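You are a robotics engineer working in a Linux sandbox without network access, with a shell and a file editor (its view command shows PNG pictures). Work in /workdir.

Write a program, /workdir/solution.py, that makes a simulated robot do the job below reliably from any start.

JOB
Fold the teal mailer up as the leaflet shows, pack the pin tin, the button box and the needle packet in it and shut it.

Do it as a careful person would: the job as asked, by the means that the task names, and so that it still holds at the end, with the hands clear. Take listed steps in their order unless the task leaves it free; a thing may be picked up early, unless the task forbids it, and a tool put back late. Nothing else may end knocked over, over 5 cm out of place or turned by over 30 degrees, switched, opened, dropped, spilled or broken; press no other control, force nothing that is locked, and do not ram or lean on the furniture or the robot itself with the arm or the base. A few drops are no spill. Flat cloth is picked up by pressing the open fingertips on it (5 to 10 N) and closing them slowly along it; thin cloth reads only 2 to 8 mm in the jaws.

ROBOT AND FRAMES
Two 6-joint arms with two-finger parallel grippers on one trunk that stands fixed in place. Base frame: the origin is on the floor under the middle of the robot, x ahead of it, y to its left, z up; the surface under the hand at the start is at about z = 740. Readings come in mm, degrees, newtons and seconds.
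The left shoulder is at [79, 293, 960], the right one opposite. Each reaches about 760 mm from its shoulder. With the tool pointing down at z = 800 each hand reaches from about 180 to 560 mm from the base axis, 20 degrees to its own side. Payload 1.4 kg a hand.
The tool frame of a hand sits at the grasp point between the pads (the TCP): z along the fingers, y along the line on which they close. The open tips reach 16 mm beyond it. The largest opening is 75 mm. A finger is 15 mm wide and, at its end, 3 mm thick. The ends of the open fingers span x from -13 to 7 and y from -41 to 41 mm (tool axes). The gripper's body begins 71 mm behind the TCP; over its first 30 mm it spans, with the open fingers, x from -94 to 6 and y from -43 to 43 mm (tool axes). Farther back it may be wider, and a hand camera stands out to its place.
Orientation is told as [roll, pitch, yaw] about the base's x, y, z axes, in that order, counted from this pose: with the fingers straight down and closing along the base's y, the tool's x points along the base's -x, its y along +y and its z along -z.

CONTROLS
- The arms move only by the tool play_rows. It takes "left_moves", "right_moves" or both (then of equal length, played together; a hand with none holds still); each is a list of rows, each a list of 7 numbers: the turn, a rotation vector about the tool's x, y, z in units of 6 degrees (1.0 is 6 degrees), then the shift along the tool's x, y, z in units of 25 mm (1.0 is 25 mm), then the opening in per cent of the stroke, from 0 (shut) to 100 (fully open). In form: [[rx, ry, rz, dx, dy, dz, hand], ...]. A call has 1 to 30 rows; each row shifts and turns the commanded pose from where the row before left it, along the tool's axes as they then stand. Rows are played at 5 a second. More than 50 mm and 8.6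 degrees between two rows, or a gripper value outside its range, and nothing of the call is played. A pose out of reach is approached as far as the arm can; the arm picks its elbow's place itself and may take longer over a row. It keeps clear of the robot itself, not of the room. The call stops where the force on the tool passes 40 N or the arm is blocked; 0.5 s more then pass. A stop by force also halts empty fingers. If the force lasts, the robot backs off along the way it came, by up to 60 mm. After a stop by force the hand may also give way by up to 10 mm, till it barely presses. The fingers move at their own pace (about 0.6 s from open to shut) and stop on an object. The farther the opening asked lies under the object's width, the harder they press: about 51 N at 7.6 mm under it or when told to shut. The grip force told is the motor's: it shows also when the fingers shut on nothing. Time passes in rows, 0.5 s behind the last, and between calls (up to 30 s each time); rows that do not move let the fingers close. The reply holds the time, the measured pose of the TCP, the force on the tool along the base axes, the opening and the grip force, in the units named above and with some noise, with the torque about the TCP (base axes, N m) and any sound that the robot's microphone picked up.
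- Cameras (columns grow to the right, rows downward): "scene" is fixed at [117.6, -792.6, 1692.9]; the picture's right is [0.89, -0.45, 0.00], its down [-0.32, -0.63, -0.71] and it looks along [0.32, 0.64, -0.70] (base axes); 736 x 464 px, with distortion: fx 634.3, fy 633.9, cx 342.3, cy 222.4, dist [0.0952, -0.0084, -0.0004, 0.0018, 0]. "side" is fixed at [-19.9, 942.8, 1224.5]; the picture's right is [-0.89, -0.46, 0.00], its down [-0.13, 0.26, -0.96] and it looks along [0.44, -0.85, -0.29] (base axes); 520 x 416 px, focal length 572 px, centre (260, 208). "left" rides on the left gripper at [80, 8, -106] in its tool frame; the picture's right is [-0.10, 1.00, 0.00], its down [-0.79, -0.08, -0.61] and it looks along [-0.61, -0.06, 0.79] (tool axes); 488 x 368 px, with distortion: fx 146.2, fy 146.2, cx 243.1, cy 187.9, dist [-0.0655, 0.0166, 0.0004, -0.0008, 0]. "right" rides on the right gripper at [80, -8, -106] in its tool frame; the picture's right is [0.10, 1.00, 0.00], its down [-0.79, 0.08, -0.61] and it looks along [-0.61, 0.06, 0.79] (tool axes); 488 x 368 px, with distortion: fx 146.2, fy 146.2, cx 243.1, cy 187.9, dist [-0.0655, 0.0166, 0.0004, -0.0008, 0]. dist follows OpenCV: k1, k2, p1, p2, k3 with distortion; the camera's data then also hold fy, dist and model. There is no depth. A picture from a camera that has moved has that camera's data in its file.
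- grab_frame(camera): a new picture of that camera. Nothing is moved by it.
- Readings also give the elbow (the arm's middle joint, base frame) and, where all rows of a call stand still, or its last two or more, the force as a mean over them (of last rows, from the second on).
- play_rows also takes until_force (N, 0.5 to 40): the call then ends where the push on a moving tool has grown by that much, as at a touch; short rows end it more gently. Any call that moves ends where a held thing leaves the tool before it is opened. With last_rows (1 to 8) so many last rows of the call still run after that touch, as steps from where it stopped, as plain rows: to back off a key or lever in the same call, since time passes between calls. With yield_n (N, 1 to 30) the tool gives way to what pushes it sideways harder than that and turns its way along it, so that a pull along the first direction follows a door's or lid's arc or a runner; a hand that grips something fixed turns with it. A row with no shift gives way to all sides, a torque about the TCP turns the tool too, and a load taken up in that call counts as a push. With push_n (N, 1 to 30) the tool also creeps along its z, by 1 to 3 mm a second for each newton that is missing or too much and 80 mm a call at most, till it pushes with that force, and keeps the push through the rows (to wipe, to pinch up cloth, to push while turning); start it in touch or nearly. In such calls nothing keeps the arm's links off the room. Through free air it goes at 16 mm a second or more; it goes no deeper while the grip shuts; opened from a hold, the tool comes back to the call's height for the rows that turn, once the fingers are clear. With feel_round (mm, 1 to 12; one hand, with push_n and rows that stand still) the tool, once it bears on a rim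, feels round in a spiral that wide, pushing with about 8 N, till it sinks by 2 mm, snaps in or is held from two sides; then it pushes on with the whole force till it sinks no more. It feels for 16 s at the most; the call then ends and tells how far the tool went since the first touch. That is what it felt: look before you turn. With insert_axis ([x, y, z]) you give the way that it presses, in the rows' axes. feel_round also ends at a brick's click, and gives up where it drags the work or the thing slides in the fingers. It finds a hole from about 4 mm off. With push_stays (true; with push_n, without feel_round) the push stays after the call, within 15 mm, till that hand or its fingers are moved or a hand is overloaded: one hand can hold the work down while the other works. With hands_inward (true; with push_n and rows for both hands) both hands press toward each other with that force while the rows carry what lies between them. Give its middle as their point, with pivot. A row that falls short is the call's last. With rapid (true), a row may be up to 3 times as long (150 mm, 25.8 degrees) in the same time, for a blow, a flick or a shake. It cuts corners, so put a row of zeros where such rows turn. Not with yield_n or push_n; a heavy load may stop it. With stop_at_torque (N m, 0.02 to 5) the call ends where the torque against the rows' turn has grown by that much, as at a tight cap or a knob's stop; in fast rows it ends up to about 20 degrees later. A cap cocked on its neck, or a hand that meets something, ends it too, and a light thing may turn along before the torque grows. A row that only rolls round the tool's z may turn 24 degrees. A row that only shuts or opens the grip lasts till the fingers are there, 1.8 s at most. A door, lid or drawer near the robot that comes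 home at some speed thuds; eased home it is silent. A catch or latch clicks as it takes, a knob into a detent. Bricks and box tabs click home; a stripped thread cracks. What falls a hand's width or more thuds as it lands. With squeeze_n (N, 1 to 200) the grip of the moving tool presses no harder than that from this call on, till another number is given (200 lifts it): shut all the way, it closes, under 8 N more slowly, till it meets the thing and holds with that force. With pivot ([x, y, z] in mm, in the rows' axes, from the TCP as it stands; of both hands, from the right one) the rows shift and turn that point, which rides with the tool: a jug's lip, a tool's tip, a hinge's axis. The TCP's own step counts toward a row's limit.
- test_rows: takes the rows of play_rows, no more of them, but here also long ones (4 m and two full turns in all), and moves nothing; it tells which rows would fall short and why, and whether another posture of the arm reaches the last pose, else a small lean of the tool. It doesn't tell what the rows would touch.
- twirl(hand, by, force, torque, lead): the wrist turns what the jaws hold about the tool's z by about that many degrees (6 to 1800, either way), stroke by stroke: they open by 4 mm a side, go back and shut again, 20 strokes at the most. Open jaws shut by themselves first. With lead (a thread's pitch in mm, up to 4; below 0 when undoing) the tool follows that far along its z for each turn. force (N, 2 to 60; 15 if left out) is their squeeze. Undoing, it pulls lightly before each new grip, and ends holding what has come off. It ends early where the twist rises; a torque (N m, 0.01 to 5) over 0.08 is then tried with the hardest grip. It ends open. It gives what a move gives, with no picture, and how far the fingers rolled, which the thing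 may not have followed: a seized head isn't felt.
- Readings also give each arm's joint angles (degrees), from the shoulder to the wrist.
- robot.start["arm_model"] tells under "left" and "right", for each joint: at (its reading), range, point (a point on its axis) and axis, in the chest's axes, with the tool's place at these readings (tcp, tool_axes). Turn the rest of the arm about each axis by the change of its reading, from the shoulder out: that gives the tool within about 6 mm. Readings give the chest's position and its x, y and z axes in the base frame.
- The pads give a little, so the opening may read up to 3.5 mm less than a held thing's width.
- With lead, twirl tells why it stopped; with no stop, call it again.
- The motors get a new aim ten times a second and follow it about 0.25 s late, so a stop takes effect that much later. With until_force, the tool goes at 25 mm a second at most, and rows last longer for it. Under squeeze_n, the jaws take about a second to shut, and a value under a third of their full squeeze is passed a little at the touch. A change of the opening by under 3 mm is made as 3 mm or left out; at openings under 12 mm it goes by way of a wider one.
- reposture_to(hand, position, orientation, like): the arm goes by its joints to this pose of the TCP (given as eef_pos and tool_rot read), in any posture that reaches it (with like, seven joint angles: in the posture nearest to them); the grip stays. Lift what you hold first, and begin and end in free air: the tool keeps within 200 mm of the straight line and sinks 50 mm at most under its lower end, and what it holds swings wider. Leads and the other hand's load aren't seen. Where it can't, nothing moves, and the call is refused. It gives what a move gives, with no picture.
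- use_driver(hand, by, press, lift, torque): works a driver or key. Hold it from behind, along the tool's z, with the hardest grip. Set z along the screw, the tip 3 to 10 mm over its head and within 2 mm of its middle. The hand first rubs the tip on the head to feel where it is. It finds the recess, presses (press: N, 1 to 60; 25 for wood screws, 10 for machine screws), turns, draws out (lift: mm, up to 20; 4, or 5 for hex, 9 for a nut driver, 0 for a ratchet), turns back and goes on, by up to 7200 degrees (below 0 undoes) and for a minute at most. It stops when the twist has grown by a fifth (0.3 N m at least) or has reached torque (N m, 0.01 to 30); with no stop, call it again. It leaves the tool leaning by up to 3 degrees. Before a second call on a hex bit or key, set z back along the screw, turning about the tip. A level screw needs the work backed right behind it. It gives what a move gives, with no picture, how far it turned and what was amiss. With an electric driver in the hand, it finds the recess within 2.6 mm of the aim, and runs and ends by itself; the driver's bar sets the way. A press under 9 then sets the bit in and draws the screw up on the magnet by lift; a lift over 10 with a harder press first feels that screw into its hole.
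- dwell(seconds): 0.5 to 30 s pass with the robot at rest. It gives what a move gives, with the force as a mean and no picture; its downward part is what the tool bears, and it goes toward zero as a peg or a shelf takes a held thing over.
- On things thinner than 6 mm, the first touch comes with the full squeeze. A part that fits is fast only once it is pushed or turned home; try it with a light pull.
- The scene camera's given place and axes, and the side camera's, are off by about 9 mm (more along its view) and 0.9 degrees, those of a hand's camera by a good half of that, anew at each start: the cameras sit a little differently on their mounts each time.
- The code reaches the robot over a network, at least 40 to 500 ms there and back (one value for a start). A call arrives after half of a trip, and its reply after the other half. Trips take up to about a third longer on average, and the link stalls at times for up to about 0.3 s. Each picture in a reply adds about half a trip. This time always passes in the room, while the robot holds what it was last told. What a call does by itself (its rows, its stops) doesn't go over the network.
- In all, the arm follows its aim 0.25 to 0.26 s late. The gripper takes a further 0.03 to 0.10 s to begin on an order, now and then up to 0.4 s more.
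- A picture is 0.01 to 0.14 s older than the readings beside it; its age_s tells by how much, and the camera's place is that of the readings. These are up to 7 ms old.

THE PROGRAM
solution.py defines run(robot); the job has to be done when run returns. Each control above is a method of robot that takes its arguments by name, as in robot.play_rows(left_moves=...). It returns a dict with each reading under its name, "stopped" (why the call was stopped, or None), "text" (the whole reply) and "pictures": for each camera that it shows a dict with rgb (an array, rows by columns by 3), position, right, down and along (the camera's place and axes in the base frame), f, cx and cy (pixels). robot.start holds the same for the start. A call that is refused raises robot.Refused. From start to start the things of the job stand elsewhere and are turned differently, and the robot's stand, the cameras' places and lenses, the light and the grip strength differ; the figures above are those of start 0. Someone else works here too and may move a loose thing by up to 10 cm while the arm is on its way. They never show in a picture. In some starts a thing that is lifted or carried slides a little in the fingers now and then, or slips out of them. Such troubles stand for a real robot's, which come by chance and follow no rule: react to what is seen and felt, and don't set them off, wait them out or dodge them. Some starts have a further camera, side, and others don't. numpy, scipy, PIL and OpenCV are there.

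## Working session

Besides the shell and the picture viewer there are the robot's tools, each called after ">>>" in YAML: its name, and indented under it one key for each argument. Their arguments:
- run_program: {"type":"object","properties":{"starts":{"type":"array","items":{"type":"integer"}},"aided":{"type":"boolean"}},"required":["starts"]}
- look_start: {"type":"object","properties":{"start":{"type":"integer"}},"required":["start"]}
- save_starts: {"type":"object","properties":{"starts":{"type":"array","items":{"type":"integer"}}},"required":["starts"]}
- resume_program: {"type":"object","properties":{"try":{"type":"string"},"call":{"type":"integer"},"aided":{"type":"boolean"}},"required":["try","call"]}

Start 0 reads:
t: 0.0
left_eef_pos: [360.9, 163.8, 953.0]
left_tool_rot: [0.2, -0.3, -0.3]
left_contact_force: [-0.6, 0.2, 0.0]
left_wrist_torque: [0.03, 0.02, -0.03]
left_gripper_width: 75.1
left_finger_force: 0.1
left_joint angles: [21.7, 21.8, 0.0, 84.7, 73.3, 90.3, 21.5]
left_elbow: [169.0, 255.9, 1205.1]
right_eef_pos: [353.3, -176.0, 952.9]
right_tool_rot: [0.3, -0.1, 0.3]
right_contact_force: [-0.6, 0.4, 0.6]
right_wrist_torque: [0.01, -0.01, -0.01]
right_gripper_width: 75.1
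right_finger_force: 0.1
right_joint angles: [20.1, 19.2, 0.0, 88.2, 72.4, 89.7, 19.8]
right_elbow: [160.1, -263.0, 1208.8]
chest position: [0.1, 0.1, 960.0]
chest axes: [[1.0, 0.0, 0.0], [0.0, 1.0, 0.0], [0.0, 0.0, 1.0]]
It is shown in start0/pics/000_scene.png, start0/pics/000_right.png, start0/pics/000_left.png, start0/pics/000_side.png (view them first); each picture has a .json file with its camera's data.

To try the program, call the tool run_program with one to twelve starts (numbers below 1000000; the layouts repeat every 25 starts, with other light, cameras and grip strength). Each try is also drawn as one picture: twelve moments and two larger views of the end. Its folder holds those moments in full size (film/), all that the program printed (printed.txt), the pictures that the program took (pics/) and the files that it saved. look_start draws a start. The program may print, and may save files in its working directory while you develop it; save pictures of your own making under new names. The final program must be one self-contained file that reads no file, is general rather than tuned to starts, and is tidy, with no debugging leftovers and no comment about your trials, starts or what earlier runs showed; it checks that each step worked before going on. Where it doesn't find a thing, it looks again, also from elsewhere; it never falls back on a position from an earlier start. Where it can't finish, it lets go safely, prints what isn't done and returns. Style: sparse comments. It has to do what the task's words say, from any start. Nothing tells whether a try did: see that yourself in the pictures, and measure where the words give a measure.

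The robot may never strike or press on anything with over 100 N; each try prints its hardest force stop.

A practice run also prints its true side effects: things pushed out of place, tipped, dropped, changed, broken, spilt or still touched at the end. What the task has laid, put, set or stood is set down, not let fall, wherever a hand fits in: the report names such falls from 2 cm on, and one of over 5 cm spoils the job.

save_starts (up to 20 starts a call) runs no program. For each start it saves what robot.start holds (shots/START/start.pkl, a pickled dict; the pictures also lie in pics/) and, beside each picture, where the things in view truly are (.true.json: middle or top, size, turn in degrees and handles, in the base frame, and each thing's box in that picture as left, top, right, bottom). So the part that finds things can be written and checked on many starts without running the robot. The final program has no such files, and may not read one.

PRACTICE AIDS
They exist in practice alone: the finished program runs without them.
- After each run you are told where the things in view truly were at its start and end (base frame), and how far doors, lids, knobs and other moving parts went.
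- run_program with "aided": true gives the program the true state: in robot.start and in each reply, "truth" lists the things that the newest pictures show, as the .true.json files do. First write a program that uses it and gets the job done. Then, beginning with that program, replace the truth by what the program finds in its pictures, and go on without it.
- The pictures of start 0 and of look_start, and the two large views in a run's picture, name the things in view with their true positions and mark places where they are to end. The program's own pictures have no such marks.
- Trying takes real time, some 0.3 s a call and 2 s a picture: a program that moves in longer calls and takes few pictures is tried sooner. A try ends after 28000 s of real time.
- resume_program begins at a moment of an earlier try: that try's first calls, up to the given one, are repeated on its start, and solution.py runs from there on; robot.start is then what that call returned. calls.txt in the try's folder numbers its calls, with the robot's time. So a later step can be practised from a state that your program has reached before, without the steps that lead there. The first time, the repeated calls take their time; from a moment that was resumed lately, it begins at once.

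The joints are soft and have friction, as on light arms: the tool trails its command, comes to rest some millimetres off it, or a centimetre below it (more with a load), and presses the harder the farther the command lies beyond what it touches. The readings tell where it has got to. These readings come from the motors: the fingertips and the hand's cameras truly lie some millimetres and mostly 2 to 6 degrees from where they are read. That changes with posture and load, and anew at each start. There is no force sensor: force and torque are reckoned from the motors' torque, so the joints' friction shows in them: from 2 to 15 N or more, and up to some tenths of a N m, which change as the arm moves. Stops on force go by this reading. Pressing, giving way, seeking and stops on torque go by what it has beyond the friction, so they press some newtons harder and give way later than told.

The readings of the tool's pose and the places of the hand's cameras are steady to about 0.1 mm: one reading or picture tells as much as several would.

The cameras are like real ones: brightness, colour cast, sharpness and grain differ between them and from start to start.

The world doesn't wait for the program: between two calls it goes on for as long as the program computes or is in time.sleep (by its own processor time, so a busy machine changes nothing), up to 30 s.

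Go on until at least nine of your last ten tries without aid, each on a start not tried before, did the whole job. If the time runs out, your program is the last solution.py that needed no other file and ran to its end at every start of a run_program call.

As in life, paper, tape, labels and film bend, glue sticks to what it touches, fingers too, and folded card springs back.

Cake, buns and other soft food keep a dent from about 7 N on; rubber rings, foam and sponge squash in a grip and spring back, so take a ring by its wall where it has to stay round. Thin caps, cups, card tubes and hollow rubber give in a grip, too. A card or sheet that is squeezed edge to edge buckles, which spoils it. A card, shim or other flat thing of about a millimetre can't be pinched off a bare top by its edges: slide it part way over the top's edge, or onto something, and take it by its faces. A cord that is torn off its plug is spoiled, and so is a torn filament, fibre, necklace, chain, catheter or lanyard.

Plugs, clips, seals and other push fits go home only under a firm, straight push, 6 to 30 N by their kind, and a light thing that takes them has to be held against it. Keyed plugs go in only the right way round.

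```bash
cd /workdir; ls -laR . | head -50; cat start0/pics/*.json; nproc; free -g; python3 -V; pip list 2>/dev/null
```

```text
.:
total 16
drwxr-xr-x  4 agent agent 4096 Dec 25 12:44 .
drwxr-xr-x 22 root  root  4096 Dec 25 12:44 ..
drwxr-xr-x  2 agent agent 4096 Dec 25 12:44 pics
drwxr-xr-x  3 agent agent 4096 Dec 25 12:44 start0

./pics:
total 8
drwxr-xr-x 2 agent agent 4096 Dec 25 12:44 .
drwxr-xr-x 4 agent agent 4096 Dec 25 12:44 ..

./start0:
total 12
drwxr-xr-x 3 agent agent 4096 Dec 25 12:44 .
drwxr-xr-x 4 agent agent 4096 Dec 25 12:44 ..
drwxr-xr-x 2 agent agent 4096 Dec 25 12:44 pics

./start0/pics:
total 1404
drwxr-xr-x 2 agent agent   4096 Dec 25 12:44 .
drwxr-xr-x 3 agent agent   4096 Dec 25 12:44 ..
-rw-r--r-- 1 agent agent    275 Jan  1  1970 000_left.json
-rw-r--r-- 1 agent agent 257495 Jan  1  1970 000_left.png
-rw-r--r-- 1 agent agent    276 Jan  1  1970 000_right.json
-rw-r--r-- 1 agent agent 287216 Jan  1  1970 000_right.png
-rw-r--r-- 1 agent agent    276 Jan  1  1970 000_scene.json
-rw-r--r-- 1 agent agent 521597 Jan  1  1970 000_scene.png
-rw-r--r-- 1 agent agent    195 Jan  1  1970 000_side.json
-rw-r--r-- 1 agent agent 338803 Jan  1  1970 000_side.png
{"position": [280.5, 170.0, 1059.4], "right": [0.1016, 0.9948, 0.0054], "down": [0.7827, -0.0834, 0.6168], "along": [0.614, -0.0584, -0.7872], "f": 146.2, "cx": 243.1, "cy": 187.9, "fy": 146.2, "dist": [-0.0655, 0.0166, 0.0004, -0.0008, 0], "model": "radial", "age_s": 0.034}{"position": [273.6, -184.9, 1058.8], "right": [-0.1025, 0.9947, 0.0072], "down": [0.7854, 0.0765, 0.6142], "along": [0.6103, 0.0687, -0.7892], "f": 146.2, "cx": 243.1, "cy": 187.9, "fy": 146.2, "dist": [-0.0655, 0.0166, 0.0004, -0.0008, 0], "model": "radial", "age_s": 0.037}{"position": [117.6, -792.6, 1692.9], "right": [0.8928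, -0.4504, 0.0], "down": [-0.3165, -0.6274, -0.7115], "along": [0.3204, 0.6352, -0.7027], "f": 634.3, "cx": 342.3, "cy": 222.4, "fy": 633.9, "dist": [0.0952, -0.0084, -0.0004, 0.0018, 0], "model": "radial", "age_s": 0.082}{"position": [-19.9, 942.8, 1224.5], "right": [-0.8892, -0.4575, 0.0], "down": [-0.1338, 0.26, -0.9563], "along": [0.4375, -0.8503, -0.2924], "f": 571.5, "cx": 260.0, "cy": 208.0, "age_s": 0.067}2
               total        used        free      shared  buff/cache   available
Mem:               3           0           3           0           0           3
Swap:              0           0           0
Python 3.13.15
```

View /workdir/start0/pics/000_scene.png

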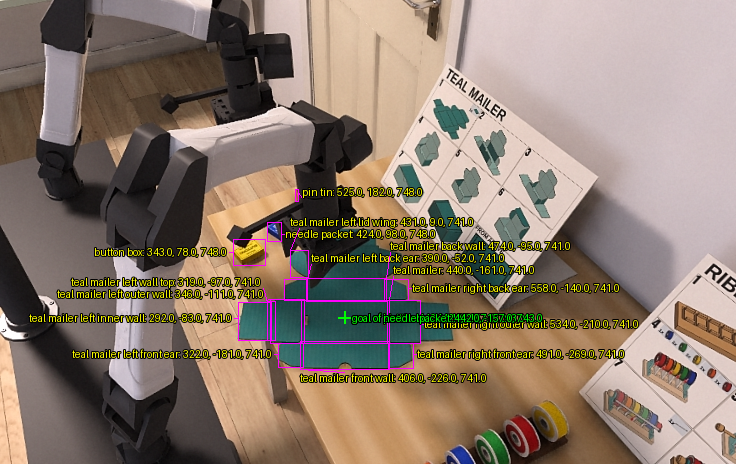

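View /workdir/start0/pics/000_right.png

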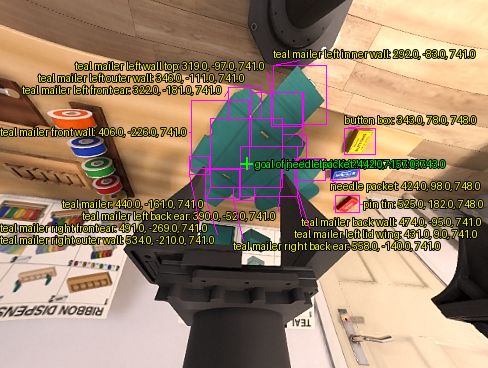

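View /workdir/start0/pics/000_left.png

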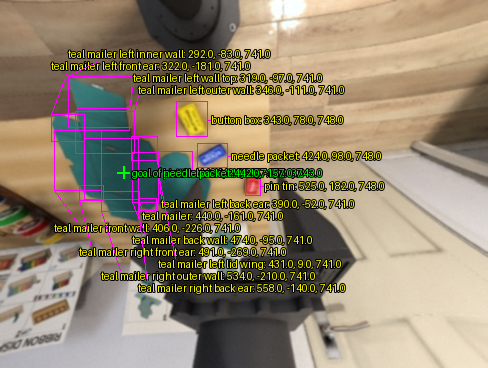

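View /workdir/start0/pics/000_side.png

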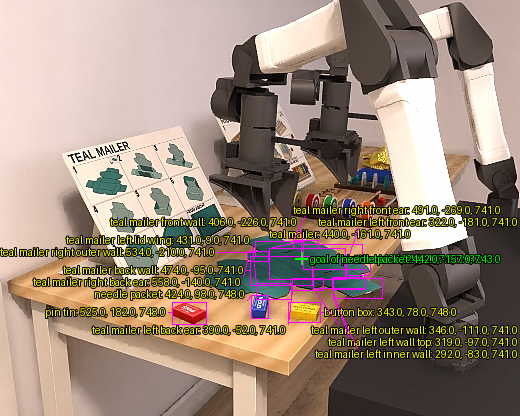

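>>> save_starts:
  starts: [0,1,2,3,4,5,6,7,8,9,10,11,12,13,14,15,16,17,18,19]

```text
shots/0: start.pkl, pics/000_scene.true.json, pics/000_right.true.json, pics/000_left.true.json, pics/000_side.true.json
shots/1: start.pkl, pics/000_scene.true.json, pics/000_right.true.json, pics/000_left.true.json, pics/000_side.true.json
shots/2: start.pkl, pics/000_scene.true.json, pics/000_right.true.json, pics/000_left.true.json, pics/000_side.true.json
shots/3: start.pkl, pics/000_scene.true.json, pics/000_right.true.json, pics/000_left.true.json, pics/000_side.true.json
shots/4: start.pkl, pics/000_scene.true.json, pics/000_right.true.json, pics/000_left.true.json, pics/000_side.true.json
shots/5: start.pkl, pics/000_scene.true.json, pics/000_right.true.json, pics/000_left.true.json, pics/000_side.true.json
shots/6: start.pkl, pics/000_scene.true.json, pics/000_right.true.json, pics/000_left.true.json, pics/000_side.true.json
shots/7: start.pkl, pics/000_scene.true.json, pics/000_right.true.json, pics/000_left.true.json, pics/000_side.true.json
shots/8: start.pkl, pics/000_scene.true.json, pics/000_right.true.json, pics/000_left.true.json, pics/000_side.true.json
shots/9: start.pkl, pics/000_scene.true.json, pics/000_right.true.json, pics/000_left.true.json, pics/000_side.true.json
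shots/10: start.pkl, pics/000_scene.true.json, pics/000_right.true.json, pics/000_left.true.json, pics/000_side.true.json
shots/11: start.pkl, pics/000_scene.true.json, pics/000_right.true.json, pics/000_left.true.json, pics/000_side.true.json
shots/12: start.pkl, pics/000_scene.true.json, pics/000_right.true.json, pics/000_left.true.json, pics/000_side.true.json
shots/13: start.pkl, pics/000_scene.true.json, pics/000_right.true.json, pics/000_left.true.json, pics/000_side.true.json
shots/14: start.pkl, pics/000_scene.true.json, pics/000_right.true.json, pics/000_left.true.json, pics/000_side.true.json
shots/15: start.pkl, pics/000_scene.true.json, pics/000_right.true.json, pics/000_left.true.json, pics/000_side.true.json
shots/16: start.pkl, pics/000_scene.true.json, pics/000_right.true.json, pics/000_left.true.json, pics/000_side.true.json
shots/17: start.pkl, pics/000_scene.true.json, pics/000_right.true.json, pics/000_left.true.json, pics/000_side.true.json
shots/18: start.pkl, pics/000_scene.true.json, pics/000_right.true.json, pics/000_left.true.json, pics/000_side.true.json
shots/19: start.pkl, pics/000_scene.true.json, pics/000_right.true.json, pics/000_left.true.json, pics/000_side.true.json
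```

>>> save_starts:
  starts: [20,21,22,23,24]

```text
shots/20: start.pkl, pics/000_scene.true.json, pics/000_right.true.json, pics/000_left.true.json, pics/000_side.true.json
shots/21: start.pkl, pics/000_scene.true.json, pics/000_right.true.json, pics/000_left.true.json, pics/000_side.true.json
shots/22: start.pkl, pics/000_scene.true.json, pics/000_right.true.json, pics/000_left.true.json, pics/000_side.true.json
shots/23: start.pkl, pics/000_scene.true.json, pics/000_right.true.json, pics/000_left.true.json, pics/000_side.true.json
shots/24: start.pkl, pics/000_scene.true.json, pics/000_right.true.json, pics/000_left.true.json, pics/000_side.true.json
```

```bash
cd /workdir; ls shots/0/pics shots/1/pics; cat shots/0/pics/000_scene.true.json | python3 -m json.tool --compact; python3 -c "
import pickle,pprint
d=pickle.load(open('shots/0/start.pkl','rb'))
for k,v in d.items():
    if k=='pictures':
        for c,p in v.items(): print(c,{a:(b if a!='rgb' else b.shape) for a,b in p.items()})
    else: print(k,repr(v))
"; python3 -c "
import cv2,scipy,numpy,PIL; print(cv2.__version__,scipy.__version__,numpy.__version__,PIL.__version__)
import importlib
for m in ['matplotlib','mujoco','numba','sklearn','torch','skimage']:
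    try: importlib.import_module(m); print(m,'ok')
    except Exception as e: print(m,'no')
"; which gcc g++
```

```text
shots/0/pics:
000_left.json
000_left.png
000_left.true.json
000_right.json
000_right.png
000_right.true.json
000_scene.json
000_scene.png
000_scene.true.json
000_side.json
000_side.png
000_side.true.json

shots/1/pics:
000_left.json
000_left.png
000_left.true.json
000_right.json
000_right.png
000_right.true.json
000_scene.json
000_scene.png
000_scene.true.json
000_side.json
000_side.png
000_side.true.json
{"time_s":0.0,"things":[{"name":"teal mailer","centre":[440.0,-161.0,741.0],"size":[156.0,93.0,3.0],"yaw":-28.0,"tilt":0,"foot_top_z":[740.0,743.0],"box":[301,300,389,343]},{"name":"pin tin","centre":[525.0,182.0,748.0],"size":[56.0,34.0,16.0],"yaw":-11.0,"tilt":0,"foot_top_z":[740.0,756.0],"box":[295,189,298,201]},{"name":"teal mailer inside","top":[442.0,-157.0,743.0],"size":[112.0,66.0],"yaw":-28.0},{"name":"button box","centre":[343.0,78.0,748.0],"size":[52.0,34.0,16.0],"yaw":-169.0,"tilt":0,"foot_top_z":[740.0,756.0],"box":[233,239,265,265]},{"name":"needle packet","centre":[424.0,98.0,748.0],"size":[62.0,26.0,16.0],"yaw":112.0,"tilt":0,"foot_top_z":[740.0,756.0],"box":[267,222,281,241]},{"name":"teal mailer left front ear","centre":[322.0,-181.0,741.0],"handles":[[311.0,-171.0,741.0]],"moves":"turns","axis":[0.46,0.89,0.0],"pivot":[339.0,-192.0,741.0],"now":-0.0,"shut_open":[90.0,0.0],"box":[278,343,303,367]},{"name":"teal mailer left outer wall","centre":[346.0,-111.0,741.0],"moves":"turns","axis":[0.46,0.89,0.0],"pivot":[371.0,-124.0,741.0],"now":-0.0,"shut_open":[90.0,0.0],"box":[270,299,304,343]},{"name":"teal mailer front wall","centre":[406.0,-226.0,741.0],"moves":"turns","axis":[-0.89,0.46,0.0],"pivot":[418.0,-202.0,741.0],"now":0.0,"shut_open":[90.0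,0.0],"box":[300,341,389,369]},{"name":"teal mailer left wall top","centre":[319.0,-97.0,741.0],"moves":"turns","axis":[0.46,0.89,0.0],"pivot":[322.0,-99.0,741.0],"now":-0.0,"shut_open":[90.0,0.0],"box":[267,301,275,340]},{"name":"teal mailer left inner wall","centre":[292.0,-83.0,741.0],"handles":[[275.0,-74.0,741.0]],"moves":"turns","axis":[0.46,0.89,0.0],"pivot":[316.0,-96.0,741.0],"now":-0.0,"shut_open":[90.0,0.0],"box":[238,302,271,340]},{"name":"teal mailer left back ear","centre":[390.0,-52.0,741.0],"handles":[[375.0,-49.0,741.0]],"moves":"turns","axis":[0.46,0.89,0.0],"pivot":[408.0,-60.0,741.0],"now":0.0,"shut_open":[90.0,0.0],"box":[284,279,307,300]},{"name":"teal mailer back wall","centre":[474.0,-95.0,741.0],"moves":"turns","axis":[0.89,-0.46,0.0],"pivot":[462.0,-119.0,741.0],"now":-0.0,"shut_open":[90.0,0.0],"box":[306,278,386,301]},{"name":"teal mailer right front ear","centre":[491.0,-269.0,741.0],"handles":[[505.0,-272.0,741.0]],"moves":"turns","axis":[-0.46,-0.89,0.0],"pivot":[472.0,-262.0,741.0],"now":-0.0,"shut_open":[90.0,0.0],"box":[388,343,413,368]},{"name":"teal mailer left lid wing","centre":[431.0,9.0,741.0],"handles":[[419.0,26.0,741.0]],"moves":"turns","axis":[0.46,0.89,0.0],"pivot":[448.0,-1.0,741.0],"now":0.0,"shut_open":[90.0,0.0],"box":[290,250,308,277]},{"name":"teal mailer right outer wall","centre":[534.0,-210.0,741.0],"moves":"turns","axis":[-0.46,-0.89,0.0],"pivot":[509.0,-197.0,741.0],"now":-0.0,"shut_open":[90.0,0.0],"box":[387,300,420,343]},{"name":"teal mailer right back ear","centre":[558.0,-140.0,741.0],"handles":[[569.0,-150.0,741.0]],"moves":"turns","axis":[-0.46,-0.89,0.0],"pivot":[541.0,-129.0,741.0],"now":0.0,"shut_open":[90.0,0.0],"box":[384,279,408,300]}]}
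stopped None
text 't: 0.0\nleft_eef_pos: [360.9, 163.8, 953.0]\nleft_tool_rot: [0.2, -0.3, -0.3]\nleft_contact_force: [-0.6, 0.2, 0.0]\nleft_wrist_torque: [0.03, 0.02, -0.03]\nleft_gripper_width: 75.1\nleft_finger_force: 0.1\nleft_joint angles: [21.7, 21.8, 0.0, 84.7, 73.3, 90.3, 21.5]\nleft_elbow: [169.0, 255.9, 1205.1]\nright_eef_pos: [353.3, -176.0, 952.9]\nright_tool_rot: [0.3, -0.1, 0.3]\nright_contact_force: [-0.6, 0.4, 0.6]\nright_wrist_torque: [0.01, -0.01, -0.01]\nright_gripper_width: 75.1\nright_finger_force: 0.1\nright_joint angles: [20.1, 19.2, 0.0, 88.2, 72.4, 89.7, 19.8]\nright_elbow: [160.1, -263.0, 1208.8]\nchest position: [0.1, 0.1, 960.0]\nchest axes: [[1.0, 0.0, 0.0], [0.0, 1.0, 0.0], [0.0, 0.0, 1.0]]'
t 0.0
left_eef_pos [360.9, 163.8, 953.0]
left_tool_rot [0.2, -0.3, -0.3]
left_contact_force [-0.6, 0.2, 0.0]
left_wrist_torque [0.03, 0.02, -0.03]
left_gripper_width 75.1
left_finger_force 0.1
left_joint angles [21.7, 21.8, 0.0, 84.7, 73.3, 90.3, 21.5]
left_elbow [169.0, 255.9, 1205.1]
right_eef_pos [353.3, -176.0, 952.9]
right_tool_rot [0.3, -0.1, 0.3]
right_contact_force [-0.6, 0.4, 0.6]
right_wrist_torque [0.01, -0.01, -0.01]
right_gripper_width 75.1
right_finger_force 0.1
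right_joint angles [20.1, 19.2, 0.0, 88.2, 72.4, 89.7, 19.8]
right_elbow [160.1, -263.0, 1208.8]
chest position [0.1, 0.1, 960.0]
chest axes [[1.0, 0.0, 0.0], [0.0, 1.0, 0.0], [0.0, 0.0, 1.0]]
scene {'position': array([ 117.6, -792.6, 1692.9]), 'right': array([ 0.8928, -0.4504,  0.    ]), 'down': array([-0.3165, -0.6274, -0.7115]), 'along': array([ 0.3204,  0.6352, -0.7027]), 'f': 634.3, 'cx': 342.3, 'cy': 222.4, 'fy': 633.9, 'dist': array([ 0.0952, -0.0084, -0.0004,  0.0018,  0.    ]), 'model': 'radial', 'age_s': 0.082, 'rgb': (464, 736, 3)}
right {'position': array([ 273.6, -184.9, 1058.8]), 'right': array([-0.1025,  0.9947,  0.0072]), 'down': array([0.7854, 0.0765, 0.6142]), 'along': array([ 0.6103,  0.0687, -0.7892]), 'f': 146.2, 'cx': 243.1, 'cy': 187.9, 'fy': 146.2, 'dist': array([-0.0655,  0.0166,  0.0004, -0.0008,  0.    ]), 'model': 'radial', 'age_s': 0.037, 'rgb': (368, 488, 3)}
left {'position': array([ 280.5,  170. , 1059.4]), 'right': array([0.1016, 0.9948, 0.0054]), 'down': array([ 0.7827, -0.0834,  0.6168]), 'along': array([ 0.614 , -0.0584, -0.7872]), 'f': 146.2, 'cx': 243.1, 'cy': 187.9, 'fy': 146.2, 'dist': array([-0.0655,  0.0166,  0.0004, -0.0008,  0.    ]), 'model': 'radial', 'age_s': 0.034, 'rgb': (368, 488, 3)}
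side {'position': array([ -19.9,  942.8, 1224.5]), 'right': array([-0.8892, -0.4575,  0.    ]), 'down': array([-0.1338,  0.26  , -0.9563]), 'along': array([ 0.4375, -0.8503, -0.2924]), 'f': 571.5, 'cx': 260.0, 'cy': 208.0, 'age_s': 0.067, 'rgb': (416, 520, 3)}
arm_model {'left': {'at': [21.73, 21.75, 0.0, 84.7, 73.31, 90.29, 21.48], 'range': [[-148.0, 173.0], [-88.0, 118.0], [0.0, 0.0], [2.0, 175.0], [-88.0, 88.0], [2.0, 178.0], [-118.0, 118.0]], 'point': [[60.0, 300.0, -40.9], [78.6, 292.6, 0.0], [78.6, 292.6, 0.0], [169.4, 256.3, 245.2], [403.5, 163.0, 233.4], [440.5, 148.3, 159.5], [404.0, 163.1, 124.1]], 'axis': [[0.0, 0.0, -1.0], [0.3703, 0.9289, 0.0], [0.0, 0.0, 0.0], [0.3703, 0.9289, 0.0], [0.3703, 0.9289, 0.0], [0.9289, -0.3703, 0.0042], [-0.0058, -0.0032, 1.0]], 'slides': [False, False, False, False, False, False, False], 'tcp': [360.8, 163.7, -7.2], 'tool_axes': [[-1.0, 0.0044, -0.0057], [0.0044, 1.0, 0.0032], [0.0058, 0.0032, -1.0]]}, 'right': {'at': [20.08, 19.19, 0.0, 88.21, 72.39, 89.72, 19.8], 'range': [[-148.0, 173.0], [-88.0, 118.0], [0.0, 0.0], [2.0, 175.0], [-88.0, 88.0], [2.0, 178.0], [-118.0, 118.0]], 'point': [[60.0, -300.0, -40.9], [78.8, -293.1, 0.0], [78.8, -293.1, 0.0], [160.3, -263.3, 249.3], [396.7, -176.9, 233.3], [434.1, -163.3, 159.4], [397.0, -176.6, 124.0]], 'axis': [[0.0, 0.0, 1.0], [-0.3433, 0.9392, 0.0], [0.0, 0.0, 0.0], [-0.3433, 0.9392, 0.0], [-0.3433, 0.9392, 0.0], [-0.9392, -0.3433, -0.0036], [0.0017, 0.0058, -1.0]], 'slides': [False, False, False, False, False, False, False], 'tcp': [353.3, -176.1, -7.1], 'tool_axes': [[-1.0, -0.0047, -0.0017], [-0.0048, 1.0, 0.0058], [0.0017, 0.0058, -1.0]]}}
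4.12.0 1.16.1 2.3.5 12.3.0
matplotlib no
mujoco ok
numba no
sklearn no
torch no
skimage nowhich: no gcc in (/usr/local/sbin:/usr/local/bin:/usr/sbin:/usr/bin:/sbin:/bin)
which: no g++ in (/usr/local/sbin:/usr/local/bin:/usr/sbin:/usr/bin:/sbin:/bin)
```

```bash
cd /workdir; mkdir -p tmp; cat > tools.py <<'E'
import pickle, json, numpy as np, cv2
def load(s): return pickle.load(open(f'/workdir/shots/{s}/start.pkl','rb'))
def truth(s):
    out={}
    for c in ['scene','left','right','side']:
        try:
            for t in json.load(open(f'/workdir/shots/{s}/pics/000_{c}.true.json'))['things']: out[t['name']]=t
        except FileNotFoundError: pass
    return out
def save(name,rgb): cv2.imwrite('/workdir/tmp/'+name, rgb[...,::-1])
E
python3 -c "
from tools import *
for g in range(3):
    ims=[load(s)['pictures']['scene']['rgb'] for s in range(g*9,min(25,g*9+9))]
    ims=[cv2.resize(i,(640,420)) for i in ims]
    while len(ims)<9: ims.append(ims[0]*0)
    save(f'm{g}.png',np.vstack([np.hstack(ims[i*3:i*3+3]) for i in range(3)]))
for s in range(25):
    T=truth(s); d=load(s)
    print(s,{c:d['pictures'][c]['rgb'].shape[:2] for c in d['pictures']}, d['pictures']['scene']['position'], d['left_eef_pos'], d['right_eef_pos'])
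    for n in ['teal mailer','teal mailer inside','pin tin','button box','needle packet']:
        t=T.get(n)
        if t: print('   ',n,t.get('centre',t.get('top')),t['size'],t['yaw'])
    print('   ',[k for k in T if not k.startswith('teal')])
"
```

```text
0 {'scene': (464, 736), 'right': (368, 488), 'left': (368, 488), 'side': (416, 520)} [ 117.6 -792.6 1692.9] [360.9, 163.8, 953.0] [353.3, -176.0, 952.9]
    teal mailer [440.0, -161.0, 741.0] [156.0, 93.0, 3.0] -28.0
    teal mailer inside [442.0, -157.0, 743.0] [112.0, 66.0] -28.0
    pin tin [525.0, 182.0, 748.0] [56.0, 34.0, 16.0] -11.0
    button box [343.0, 78.0, 748.0] [52.0, 34.0, 16.0] -169.0
    needle packet [424.0, 98.0, 748.0] [62.0, 26.0, 16.0] 112.0
    ['pin tin', 'button box', 'needle packet']
1 {'scene': (464, 736), 'right': (368, 488), 'left': (368, 488), 'side': (416, 520)} [ 123.7  847.1 1595.3] [313.6, 114.1, 952.0] [347.7, -188.0, 951.8]
    teal mailer [335.0, -116.0, 741.0] [156.0, 93.0, 3.0] -119.0
    teal mailer inside [338.0, -118.0, 743.0] [112.0, 66.0] -119.0
    pin tin [381.0, 148.0, 748.0] [56.0, 34.0, 16.0] 152.0
    button box [474.0, 115.0, 748.0] [52.0, 34.0, 16.0] -102.0
    needle packet [554.0, -29.0, 748.0] [62.0, 26.0, 16.0] 133.0
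    ['pin tin', 'button box', 'needle packet']
2 {'scene': (464, 736), 'right': (368, 488), 'left': (368, 488), 'side': (416, 520)} [ 341.  -788.8 1407.6] [284.0, 427.1, 994.9] [341.3, -197.8, 953.1]
    teal mailer [488.0, -218.0, 741.0] [156.0, 93.0, 3.0] -116.0
    teal mailer inside [492.0, -220.0, 743.0] [112.0, 66.0] -116.0
    pin tin [430.0, -30.0, 748.0] [56.0, 34.0, 16.0] 82.0
    button box [529.0, 101.0, 748.0] [52.0, 34.0, 16.0] 117.0
    needle packet [673.0, 81.0, 748.0] [62.0, 26.0, 16.0] 176.0
    ['pin tin', 'button box', 'needle packet']
3 {'scene': (464, 736), 'right': (368, 488), 'left': (368, 488), 'side': (416, 520)} [ 278.   637.7 1595.8] [276.6, 436.9, 977.8] [330.8, -215.4, 980.4]
    teal mailer [472.0, -202.0, 741.0] [156.0, 93.0, 3.0] -96.0
    teal mailer inside [476.0, -202.0, 743.0] [112.0, 66.0] -96.0
    pin tin [504.0, 121.0, 748.0] [56.0, 34.0, 16.0] 51.0
    button box [616.0, 132.0, 748.0] [52.0, 34.0, 16.0] 97.0
    needle packet [578.0, -14.0, 748.0] [62.0, 26.0, 16.0] -1.0
    ['pin tin', 'button box', 'needle packet']
4 {'scene': (464, 736), 'right': (368, 488), 'left': (368, 488), 'side': (416, 520)} [ 313.8 -583.3 1451.3] [341.2, 199.4, 952.7] [269.5, -51.5, 952.9]
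    teal mailer [412.0, -29.0, 741.0] [156.0, 93.0, 3.0] -91.0
    teal mailer inside [416.0, -29.0, 743.0] [112.0, 66.0] -91.0
    pin tin [649.0, 137.0, 748.0] [56.0, 34.0, 16.0] -26.0
    button box [692.0, 218.0, 748.0] [52.0, 34.0, 16.0] 62.0
    needle packet [518.0, 223.0, 748.0] [62.0, 26.0, 16.0] -57.0
    ['pin tin', 'button box', 'needle packet']
5 {'scene': (464, 736), 'right': (368, 488), 'left': (368, 488), 'side': (416, 520)} [  83.2 -704.2 1373.5] [262.2, 74.6, 1007.8] [343.2, -193.0, 953.2]
    teal mailer [399.0, -184.0, 741.0] [156.0, 93.0, 3.0] -25.0
    teal mailer inside [400.0, -180.0, 743.0] [112.0, 66.0] -25.0
    pin tin [296.0, 61.0, 748.0] [56.0, 34.0, 16.0] -51.0
    button box [286.0, -37.0, 748.0] [52.0, 34.0, 16.0] -134.0
    needle packet [382.0, 109.0, 748.0] [62.0, 26.0, 16.0] 174.0
    ['pin tin', 'button box', 'needle packet']
6 {'scene': (464, 736), 'right': (368, 488), 'left': (368, 488), 'side': (416, 520)} [ 664.7  410.5 1483.7] [303.7, 141.5, 994.7] [326.5, -72.5, 953.0]
    teal mailer [311.0, -57.0, 741.0] [156.0, 93.0, 3.0] -109.0
    teal mailer inside [315.0, -59.0, 743.0] [112.0, 66.0] -109.0
    pin tin [265.0, 148.0, 748.0] [56.0, 34.0, 16.0] -134.0
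    button box [556.0, 130.0, 748.0] [52.0, 34.0, 16.0] 106.0
    needle packet [479.0, 113.0, 748.0] [62.0, 26.0, 16.0] -138.0
    ['pin tin', 'button box', 'needle packet']
7 {'scene': (464, 736), 'right': (368, 488), 'left': (368, 488), 'side': (416, 520)} [  78.1 -637.9 1402.7] [305.8, 133.8, 987.5] [253.8, -100.3, 1014.5]
    teal mailer [447.0, -123.0, 741.0] [156.0, 93.0, 3.0] -91.0
    teal mailer inside [451.0, -123.0, 743.0] [112.0, 66.0] -91.0
    pin tin [559.0, 164.0, 748.0] [56.0, 34.0, 16.0] 76.0
    button box [554.0, 65.0, 748.0] [52.0, 34.0, 16.0] 162.0
    needle packet [635.0, 152.0, 748.0] [62.0, 26.0, 16.0] -76.0
    ['pin tin', 'button box', 'needle packet']
8 {'scene': (464, 736), 'right': (368, 488), 'left': (368, 488), 'side': (416, 520)} [ 436.5 -732.3 1400. ] [240.7, 481.8, 1015.8] [320.0, -98.4, 974.6]
    teal mailer [470.0, -118.0, 741.0] [156.0, 93.0, 3.0] 152.0
    teal mailer inside [468.0, -121.0, 743.0] [112.0, 66.0] 152.0
    pin tin [471.0, 161.0, 748.0] [56.0, 34.0, 16.0] 65.0
    button box [434.0, 274.0, 748.0] [52.0, 34.0, 16.0] -117.0
    needle packet [710.0, 260.0, 748.0] [62.0, 26.0, 16.0] 23.0
    ['pin tin', 'button box', 'needle packet']
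9 {'scene': (464, 736), 'right': (368, 488), 'left': (368, 488), 'side': (416, 520)} [ 217.8 -792.1 1387.2] [300.1, 396.5, 950.3] [280.8, -278.3, 997.2]
    teal mailer [365.0, -244.0, 741.0] [156.0, 93.0, 3.0] 118.0
    teal mailer inside [361.0, -246.0, 743.0] [112.0, 66.0] 118.0
    pin tin [501.0, 20.0, 748.0] [56.0, 34.0, 16.0] -77.0
    button box [406.0, -28.0, 748.0] [52.0, 34.0, 16.0] 75.0
    needle packet [312.0, 29.0, 748.0] [62.0, 26.0, 16.0] 97.0
    ['pin tin', 'button box', 'needle packet']
10 {'scene': (464, 736), 'right': (368, 488), 'left': (368, 488), 'side': (416, 520)} [  27.4 -841.5 1708. ] [355.4, 175.9, 952.9] [264.3, -66.8, 979.9]
    teal mailer [388.0, -100.0, 741.0] [156.0, 93.0, 3.0] 113.0
    teal mailer inside [384.0, -101.0, 743.0] [112.0, 66.0] 113.0
    pin tin [315.0, 134.0, 748.0] [56.0, 34.0, 16.0] 119.0
    button box [391.0, 140.0, 748.0] [52.0, 34.0, 16.0] -92.0
    needle packet [627.0, 169.0, 748.0] [62.0, 26.0, 16.0] -75.0
    ['pin tin', 'button box', 'needle packet']
11 {'scene': (464, 736), 'right': (368, 488), 'left': (368, 488), 'side': (416, 520)} [ 114.8 -655.5 1449.3] [318.6, 104.4, 952.8] [292.5, -160.3, 1019.5]
    teal mailer [499.0, -168.0, 741.0] [156.0, 93.0, 3.0] 163.0
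    teal mailer inside [498.0, -172.0, 743.0] [112.0, 66.0] 163.0
    pin tin [420.0, 9.0, 748.0] [56.0, 34.0, 16.0] -71.0
    button box [669.0, 85.0, 748.0] [52.0, 34.0, 16.0] 61.0
    needle packet [543.0, -24.0, 748.0] [62.0, 26.0, 16.0] 10.0
    ['pin tin', 'button box', 'needle packet']
12 {'scene': (464, 736), 'right': (368, 488), 'left': (368, 488), 'side': (416, 520)} [ 130.3  589.  1426.2] [285.4, 174.0, 1022.6] [322.8, -85.1, 953.5]
    teal mailer [339.0, -94.0, 741.0] [156.0, 93.0, 3.0] 18.0
    teal mailer inside [338.0, -90.0, 743.0] [112.0, 66.0] 18.0
    pin tin [256.0, 205.0, 748.0] [56.0, 34.0, 16.0] 168.0
    button box [457.0, 92.0, 748.0] [52.0, 34.0, 16.0] -173.0
    needle packet [479.0, 186.0, 748.0] [62.0, 26.0, 16.0] 85.0
    ['pin tin', 'button box', 'needle packet']
13 {'scene': (464, 736), 'right': (368, 488), 'left': (368, 488), 'side': (416, 520)} [-147.4 -859.5 1627.3] [361.8, 472.0, 952.0] [291.2, -163.6, 1010.3]
    teal mailer [372.0, -227.0, 741.0] [156.0, 93.0, 3.0] -80.0
    teal mailer inside [376.0, -226.0, 743.0] [112.0, 66.0] -80.0
    pin tin [310.0, 81.0, 748.0] [56.0, 34.0, 16.0] 11.0
    button box [549.0, 19.0, 748.0] [52.0, 34.0, 16.0] 29.0
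    needle packet [404.0, 145.0, 748.0] [62.0, 26.0, 16.0] -84.0
    ['pin tin', 'button box', 'needle packet']
14 {'scene': (464, 736), 'right': (368, 488), 'left': (368, 488), 'side': (416, 520)} [ 229.2 -614.  1328.4] [365.2, 217.5, 952.8] [261.8, -77.9, 987.3]
    teal mailer [503.0, -92.0, 741.0] [156.0, 93.0, 3.0] 42.0
    teal mailer inside [500.0, -89.0, 743.0] [112.0, 66.0] 42.0
    pin tin [672.0, 245.0, 748.0] [56.0, 34.0, 16.0] 175.0
    button box [467.0, 155.0, 748.0] [52.0, 34.0, 16.0] 175.0
    needle packet [606.0, 157.0, 748.0] [62.0, 26.0, 16.0] -99.0
    ['pin tin', 'button box', 'needle packet']
15 {'scene': (464, 736), 'right': (368, 488), 'left': (368, 488), 'side': (416, 520)} [ 108.4 -693.5 1451. ] [320.9, 97.4, 952.7] [309.1, -127.2, 979.1]
    teal mailer [461.0, -130.0, 741.0] [156.0, 93.0, 3.0] 13.0
    teal mailer inside [460.0, -126.0, 743.0] [112.0, 66.0] 13.0
    pin tin [376.0, 130.0, 748.0] [56.0, 34.0, 16.0] -20.0
    button box [630.0, 22.0, 748.0] [52.0, 34.0, 16.0] -40.0
    needle packet [526.0, 126.0, 748.0] [62.0, 26.0, 16.0] -74.0
    ['pin tin', 'button box', 'needle packet']
16 {'scene': (464, 736), 'right': (368, 488), 'left': (368, 488), 'side': (416, 520)} [  212.  -1007.6  1608.8] [311.2, 540.6, 951.5] [325.6, -78.6, 952.0]
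    teal mailer [381.0, -85.0, 741.0] [156.0, 93.0, 3.0] -96.0
    teal mailer inside [385.0, -85.0, 743.0] [112.0, 66.0] -96.0
    pin tin [453.0, 193.0, 748.0] [56.0, 34.0, 16.0] 127.0
    button box [558.0, 167.0, 748.0] [52.0, 34.0, 16.0] -42.0
    needle packet [563.0, 77.0, 748.0] [62.0, 26.0, 16.0] 71.0
    ['pin tin', 'button box', 'needle packet']
17 {'scene': (464, 736), 'right': (368, 488), 'left': (368, 488), 'side': (416, 520)} [ 276.7 -568.7 1480.7] [297.5, 153.8, 991.7] [303.2, -139.4, 993.4]
    teal mailer [420.0, -114.0, 741.0] [156.0, 93.0, 3.0] -109.0
    teal mailer inside [424.0, -116.0, 743.0] [112.0, 66.0] -109.0
    pin tin [425.0, 141.0, 748.0] [56.0, 34.0, 16.0] 113.0
    button box [654.0, 162.0, 748.0] [52.0, 34.0, 16.0] -17.0
    needle packet [516.0, 133.0, 748.0] [62.0, 26.0, 16.0] -153.0
    ['pin tin', 'button box', 'needle packet']
18 {'scene': (464, 736), 'right': (368, 488), 'left': (368, 488), 'side': (416, 520)} [ 298.  -570.2 1424.6] [301.1, 144.5, 975.1] [261.6, -76.6, 996.7]
    teal mailer [454.0, -100.0, 741.0] [156.0, 93.0, 3.0] 57.0
    teal mailer inside [451.0, -98.0, 743.0] [112.0, 66.0] 57.0
    pin tin [445.0, 192.0, 748.0] [56.0, 34.0, 16.0] -56.0
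    button box [368.0, 147.0, 748.0] [52.0, 34.0, 16.0] -75.0
    needle packet [442.0, 105.0, 748.0] [62.0, 26.0, 16.0] -87.0
    ['pin tin', 'button box', 'needle packet']
19 {'scene': (464, 736), 'right': (368, 488), 'left': (368, 488), 'side': (416, 520)} [  90.7  502.4 1628.6] [294.1, 406.3, 949.8] [329.1, -218.5, 990.4]
    teal mailer [406.0, -288.0, 741.0] [156.0, 93.0, 3.0] -95.0
    teal mailer inside [410.0, -289.0, 743.0] [112.0, 66.0] -95.0
    pin tin [434.0, 97.0, 748.0] [56.0, 34.0, 16.0] 75.0
    button box [483.0, -28.0, 748.0] [52.0, 34.0, 16.0] 54.0
    needle packet [566.0, 94.0, 748.0] [62.0, 26.0, 16.0] 17.0
    ['pin tin', 'button box', 'needle packet']
20 {'scene': (464, 736), 'right': (368, 488), 'left': (368, 488), 'side': (416, 520)} [ 226.2  446.5 1342.9] [266.3, 59.2, 978.2] [367.3, -247.9, 952.8]
    teal mailer [470.0, -203.0, 741.0] [156.0, 93.0, 3.0] -172.0
    teal mailer inside [470.0, -207.0, 743.0] [112.0, 66.0] -172.0
    pin tin [488.0, 73.0, 748.0] [56.0, 34.0, 16.0] -140.0
    button box [402.0, -15.0, 748.0] [52.0, 34.0, 16.0] 167.0
    needle packet [607.0, -18.0, 748.0] [62.0, 26.0, 16.0] 140.0
    ['pin tin', 'button box', 'needle packet']
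21 {'scene': (464, 736), 'right': (368, 488), 'left': (368, 488), 'side': (416, 520)} [ 530.8  648.3 1589.4] [263.9, 454.3, 1008.6] [307.2, -130.0, 1003.6]
    teal mailer [273.0, -124.0, 741.0] [156.0, 93.0, 3.0] -98.0
    teal mailer inside [277.0, -124.0, 743.0] [112.0, 66.0] -98.0
    pin tin [339.0, 127.0, 748.0] [56.0, 34.0, 16.0] 3.0
    button box [434.0, 53.0, 748.0] [52.0, 34.0, 16.0] -173.0
    needle packet [441.0, 133.0, 748.0] [62.0, 26.0, 16.0] -112.0
    ['pin tin', 'button box', 'needle packet']
22 {'scene': (464, 736), 'right': (368, 488), 'left': (368, 488), 'side': (416, 520)} [ 111.4  547.1 1579.3] [271.2, 445.8, 1010.3] [341.8, -197.8, 952.8]
    teal mailer [457.0, -170.0, 741.0] [156.0, 93.0, 3.0] -162.0
    teal mailer inside [458.0, -174.0, 743.0] [112.0, 66.0] -162.0
    pin tin [467.0, 137.0, 748.0] [56.0, 34.0, 16.0] 54.0
    button box [502.0, 27.0, 748.0] [52.0, 34.0, 16.0] 113.0
    needle packet [600.0, 129.0, 748.0] [62.0, 26.0, 16.0] 18.0
    ['pin tin', 'button box', 'needle packet']
23 {'scene': (464, 736), 'right': (368, 488), 'left': (368, 488), 'side': (416, 520)} [ 251.3  527.8 1647.5] [275.3, 439.9, 988.1] [307.0, -131.3, 952.8]
    teal mailer [429.0, -176.0, 741.0] [156.0, 93.0, 3.0] 155.0
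    teal mailer inside [428.0, -180.0, 743.0] [112.0, 66.0] 155.0
    pin tin [507.0, 139.0, 748.0] [56.0, 34.0, 16.0] 54.0
    button box [471.0, 53.0, 748.0] [52.0, 34.0, 16.0] -19.0
    needle packet [317.0, 81.0, 748.0] [62.0, 26.0, 16.0] -117.0
    ['pin tin', 'button box', 'needle packet']
24 {'scene': (464, 736), 'right': (368, 488), 'left': (368, 488), 'side': (416, 520)} [   4.2 -977.4 1558.6] [321.4, 89.9, 951.9] [284.7, -172.2, 1025.4]
    teal mailer [302.0, -162.0, 741.0] [156.0, 93.0, 3.0] -77.0
    teal mailer inside [306.0, -161.0, 743.0] [112.0, 66.0] -77.0
    pin tin [380.0, 11.0, 748.0] [56.0, 34.0, 16.0] 112.0
    button box [401.0, 101.0, 748.0] [52.0, 34.0, 16.0] -17.0
    needle packet [510.0, 155.0, 748.0] [62.0, 26.0, 16.0] -135.0
    ['pin tin', 'button box', 'needle packet']
```

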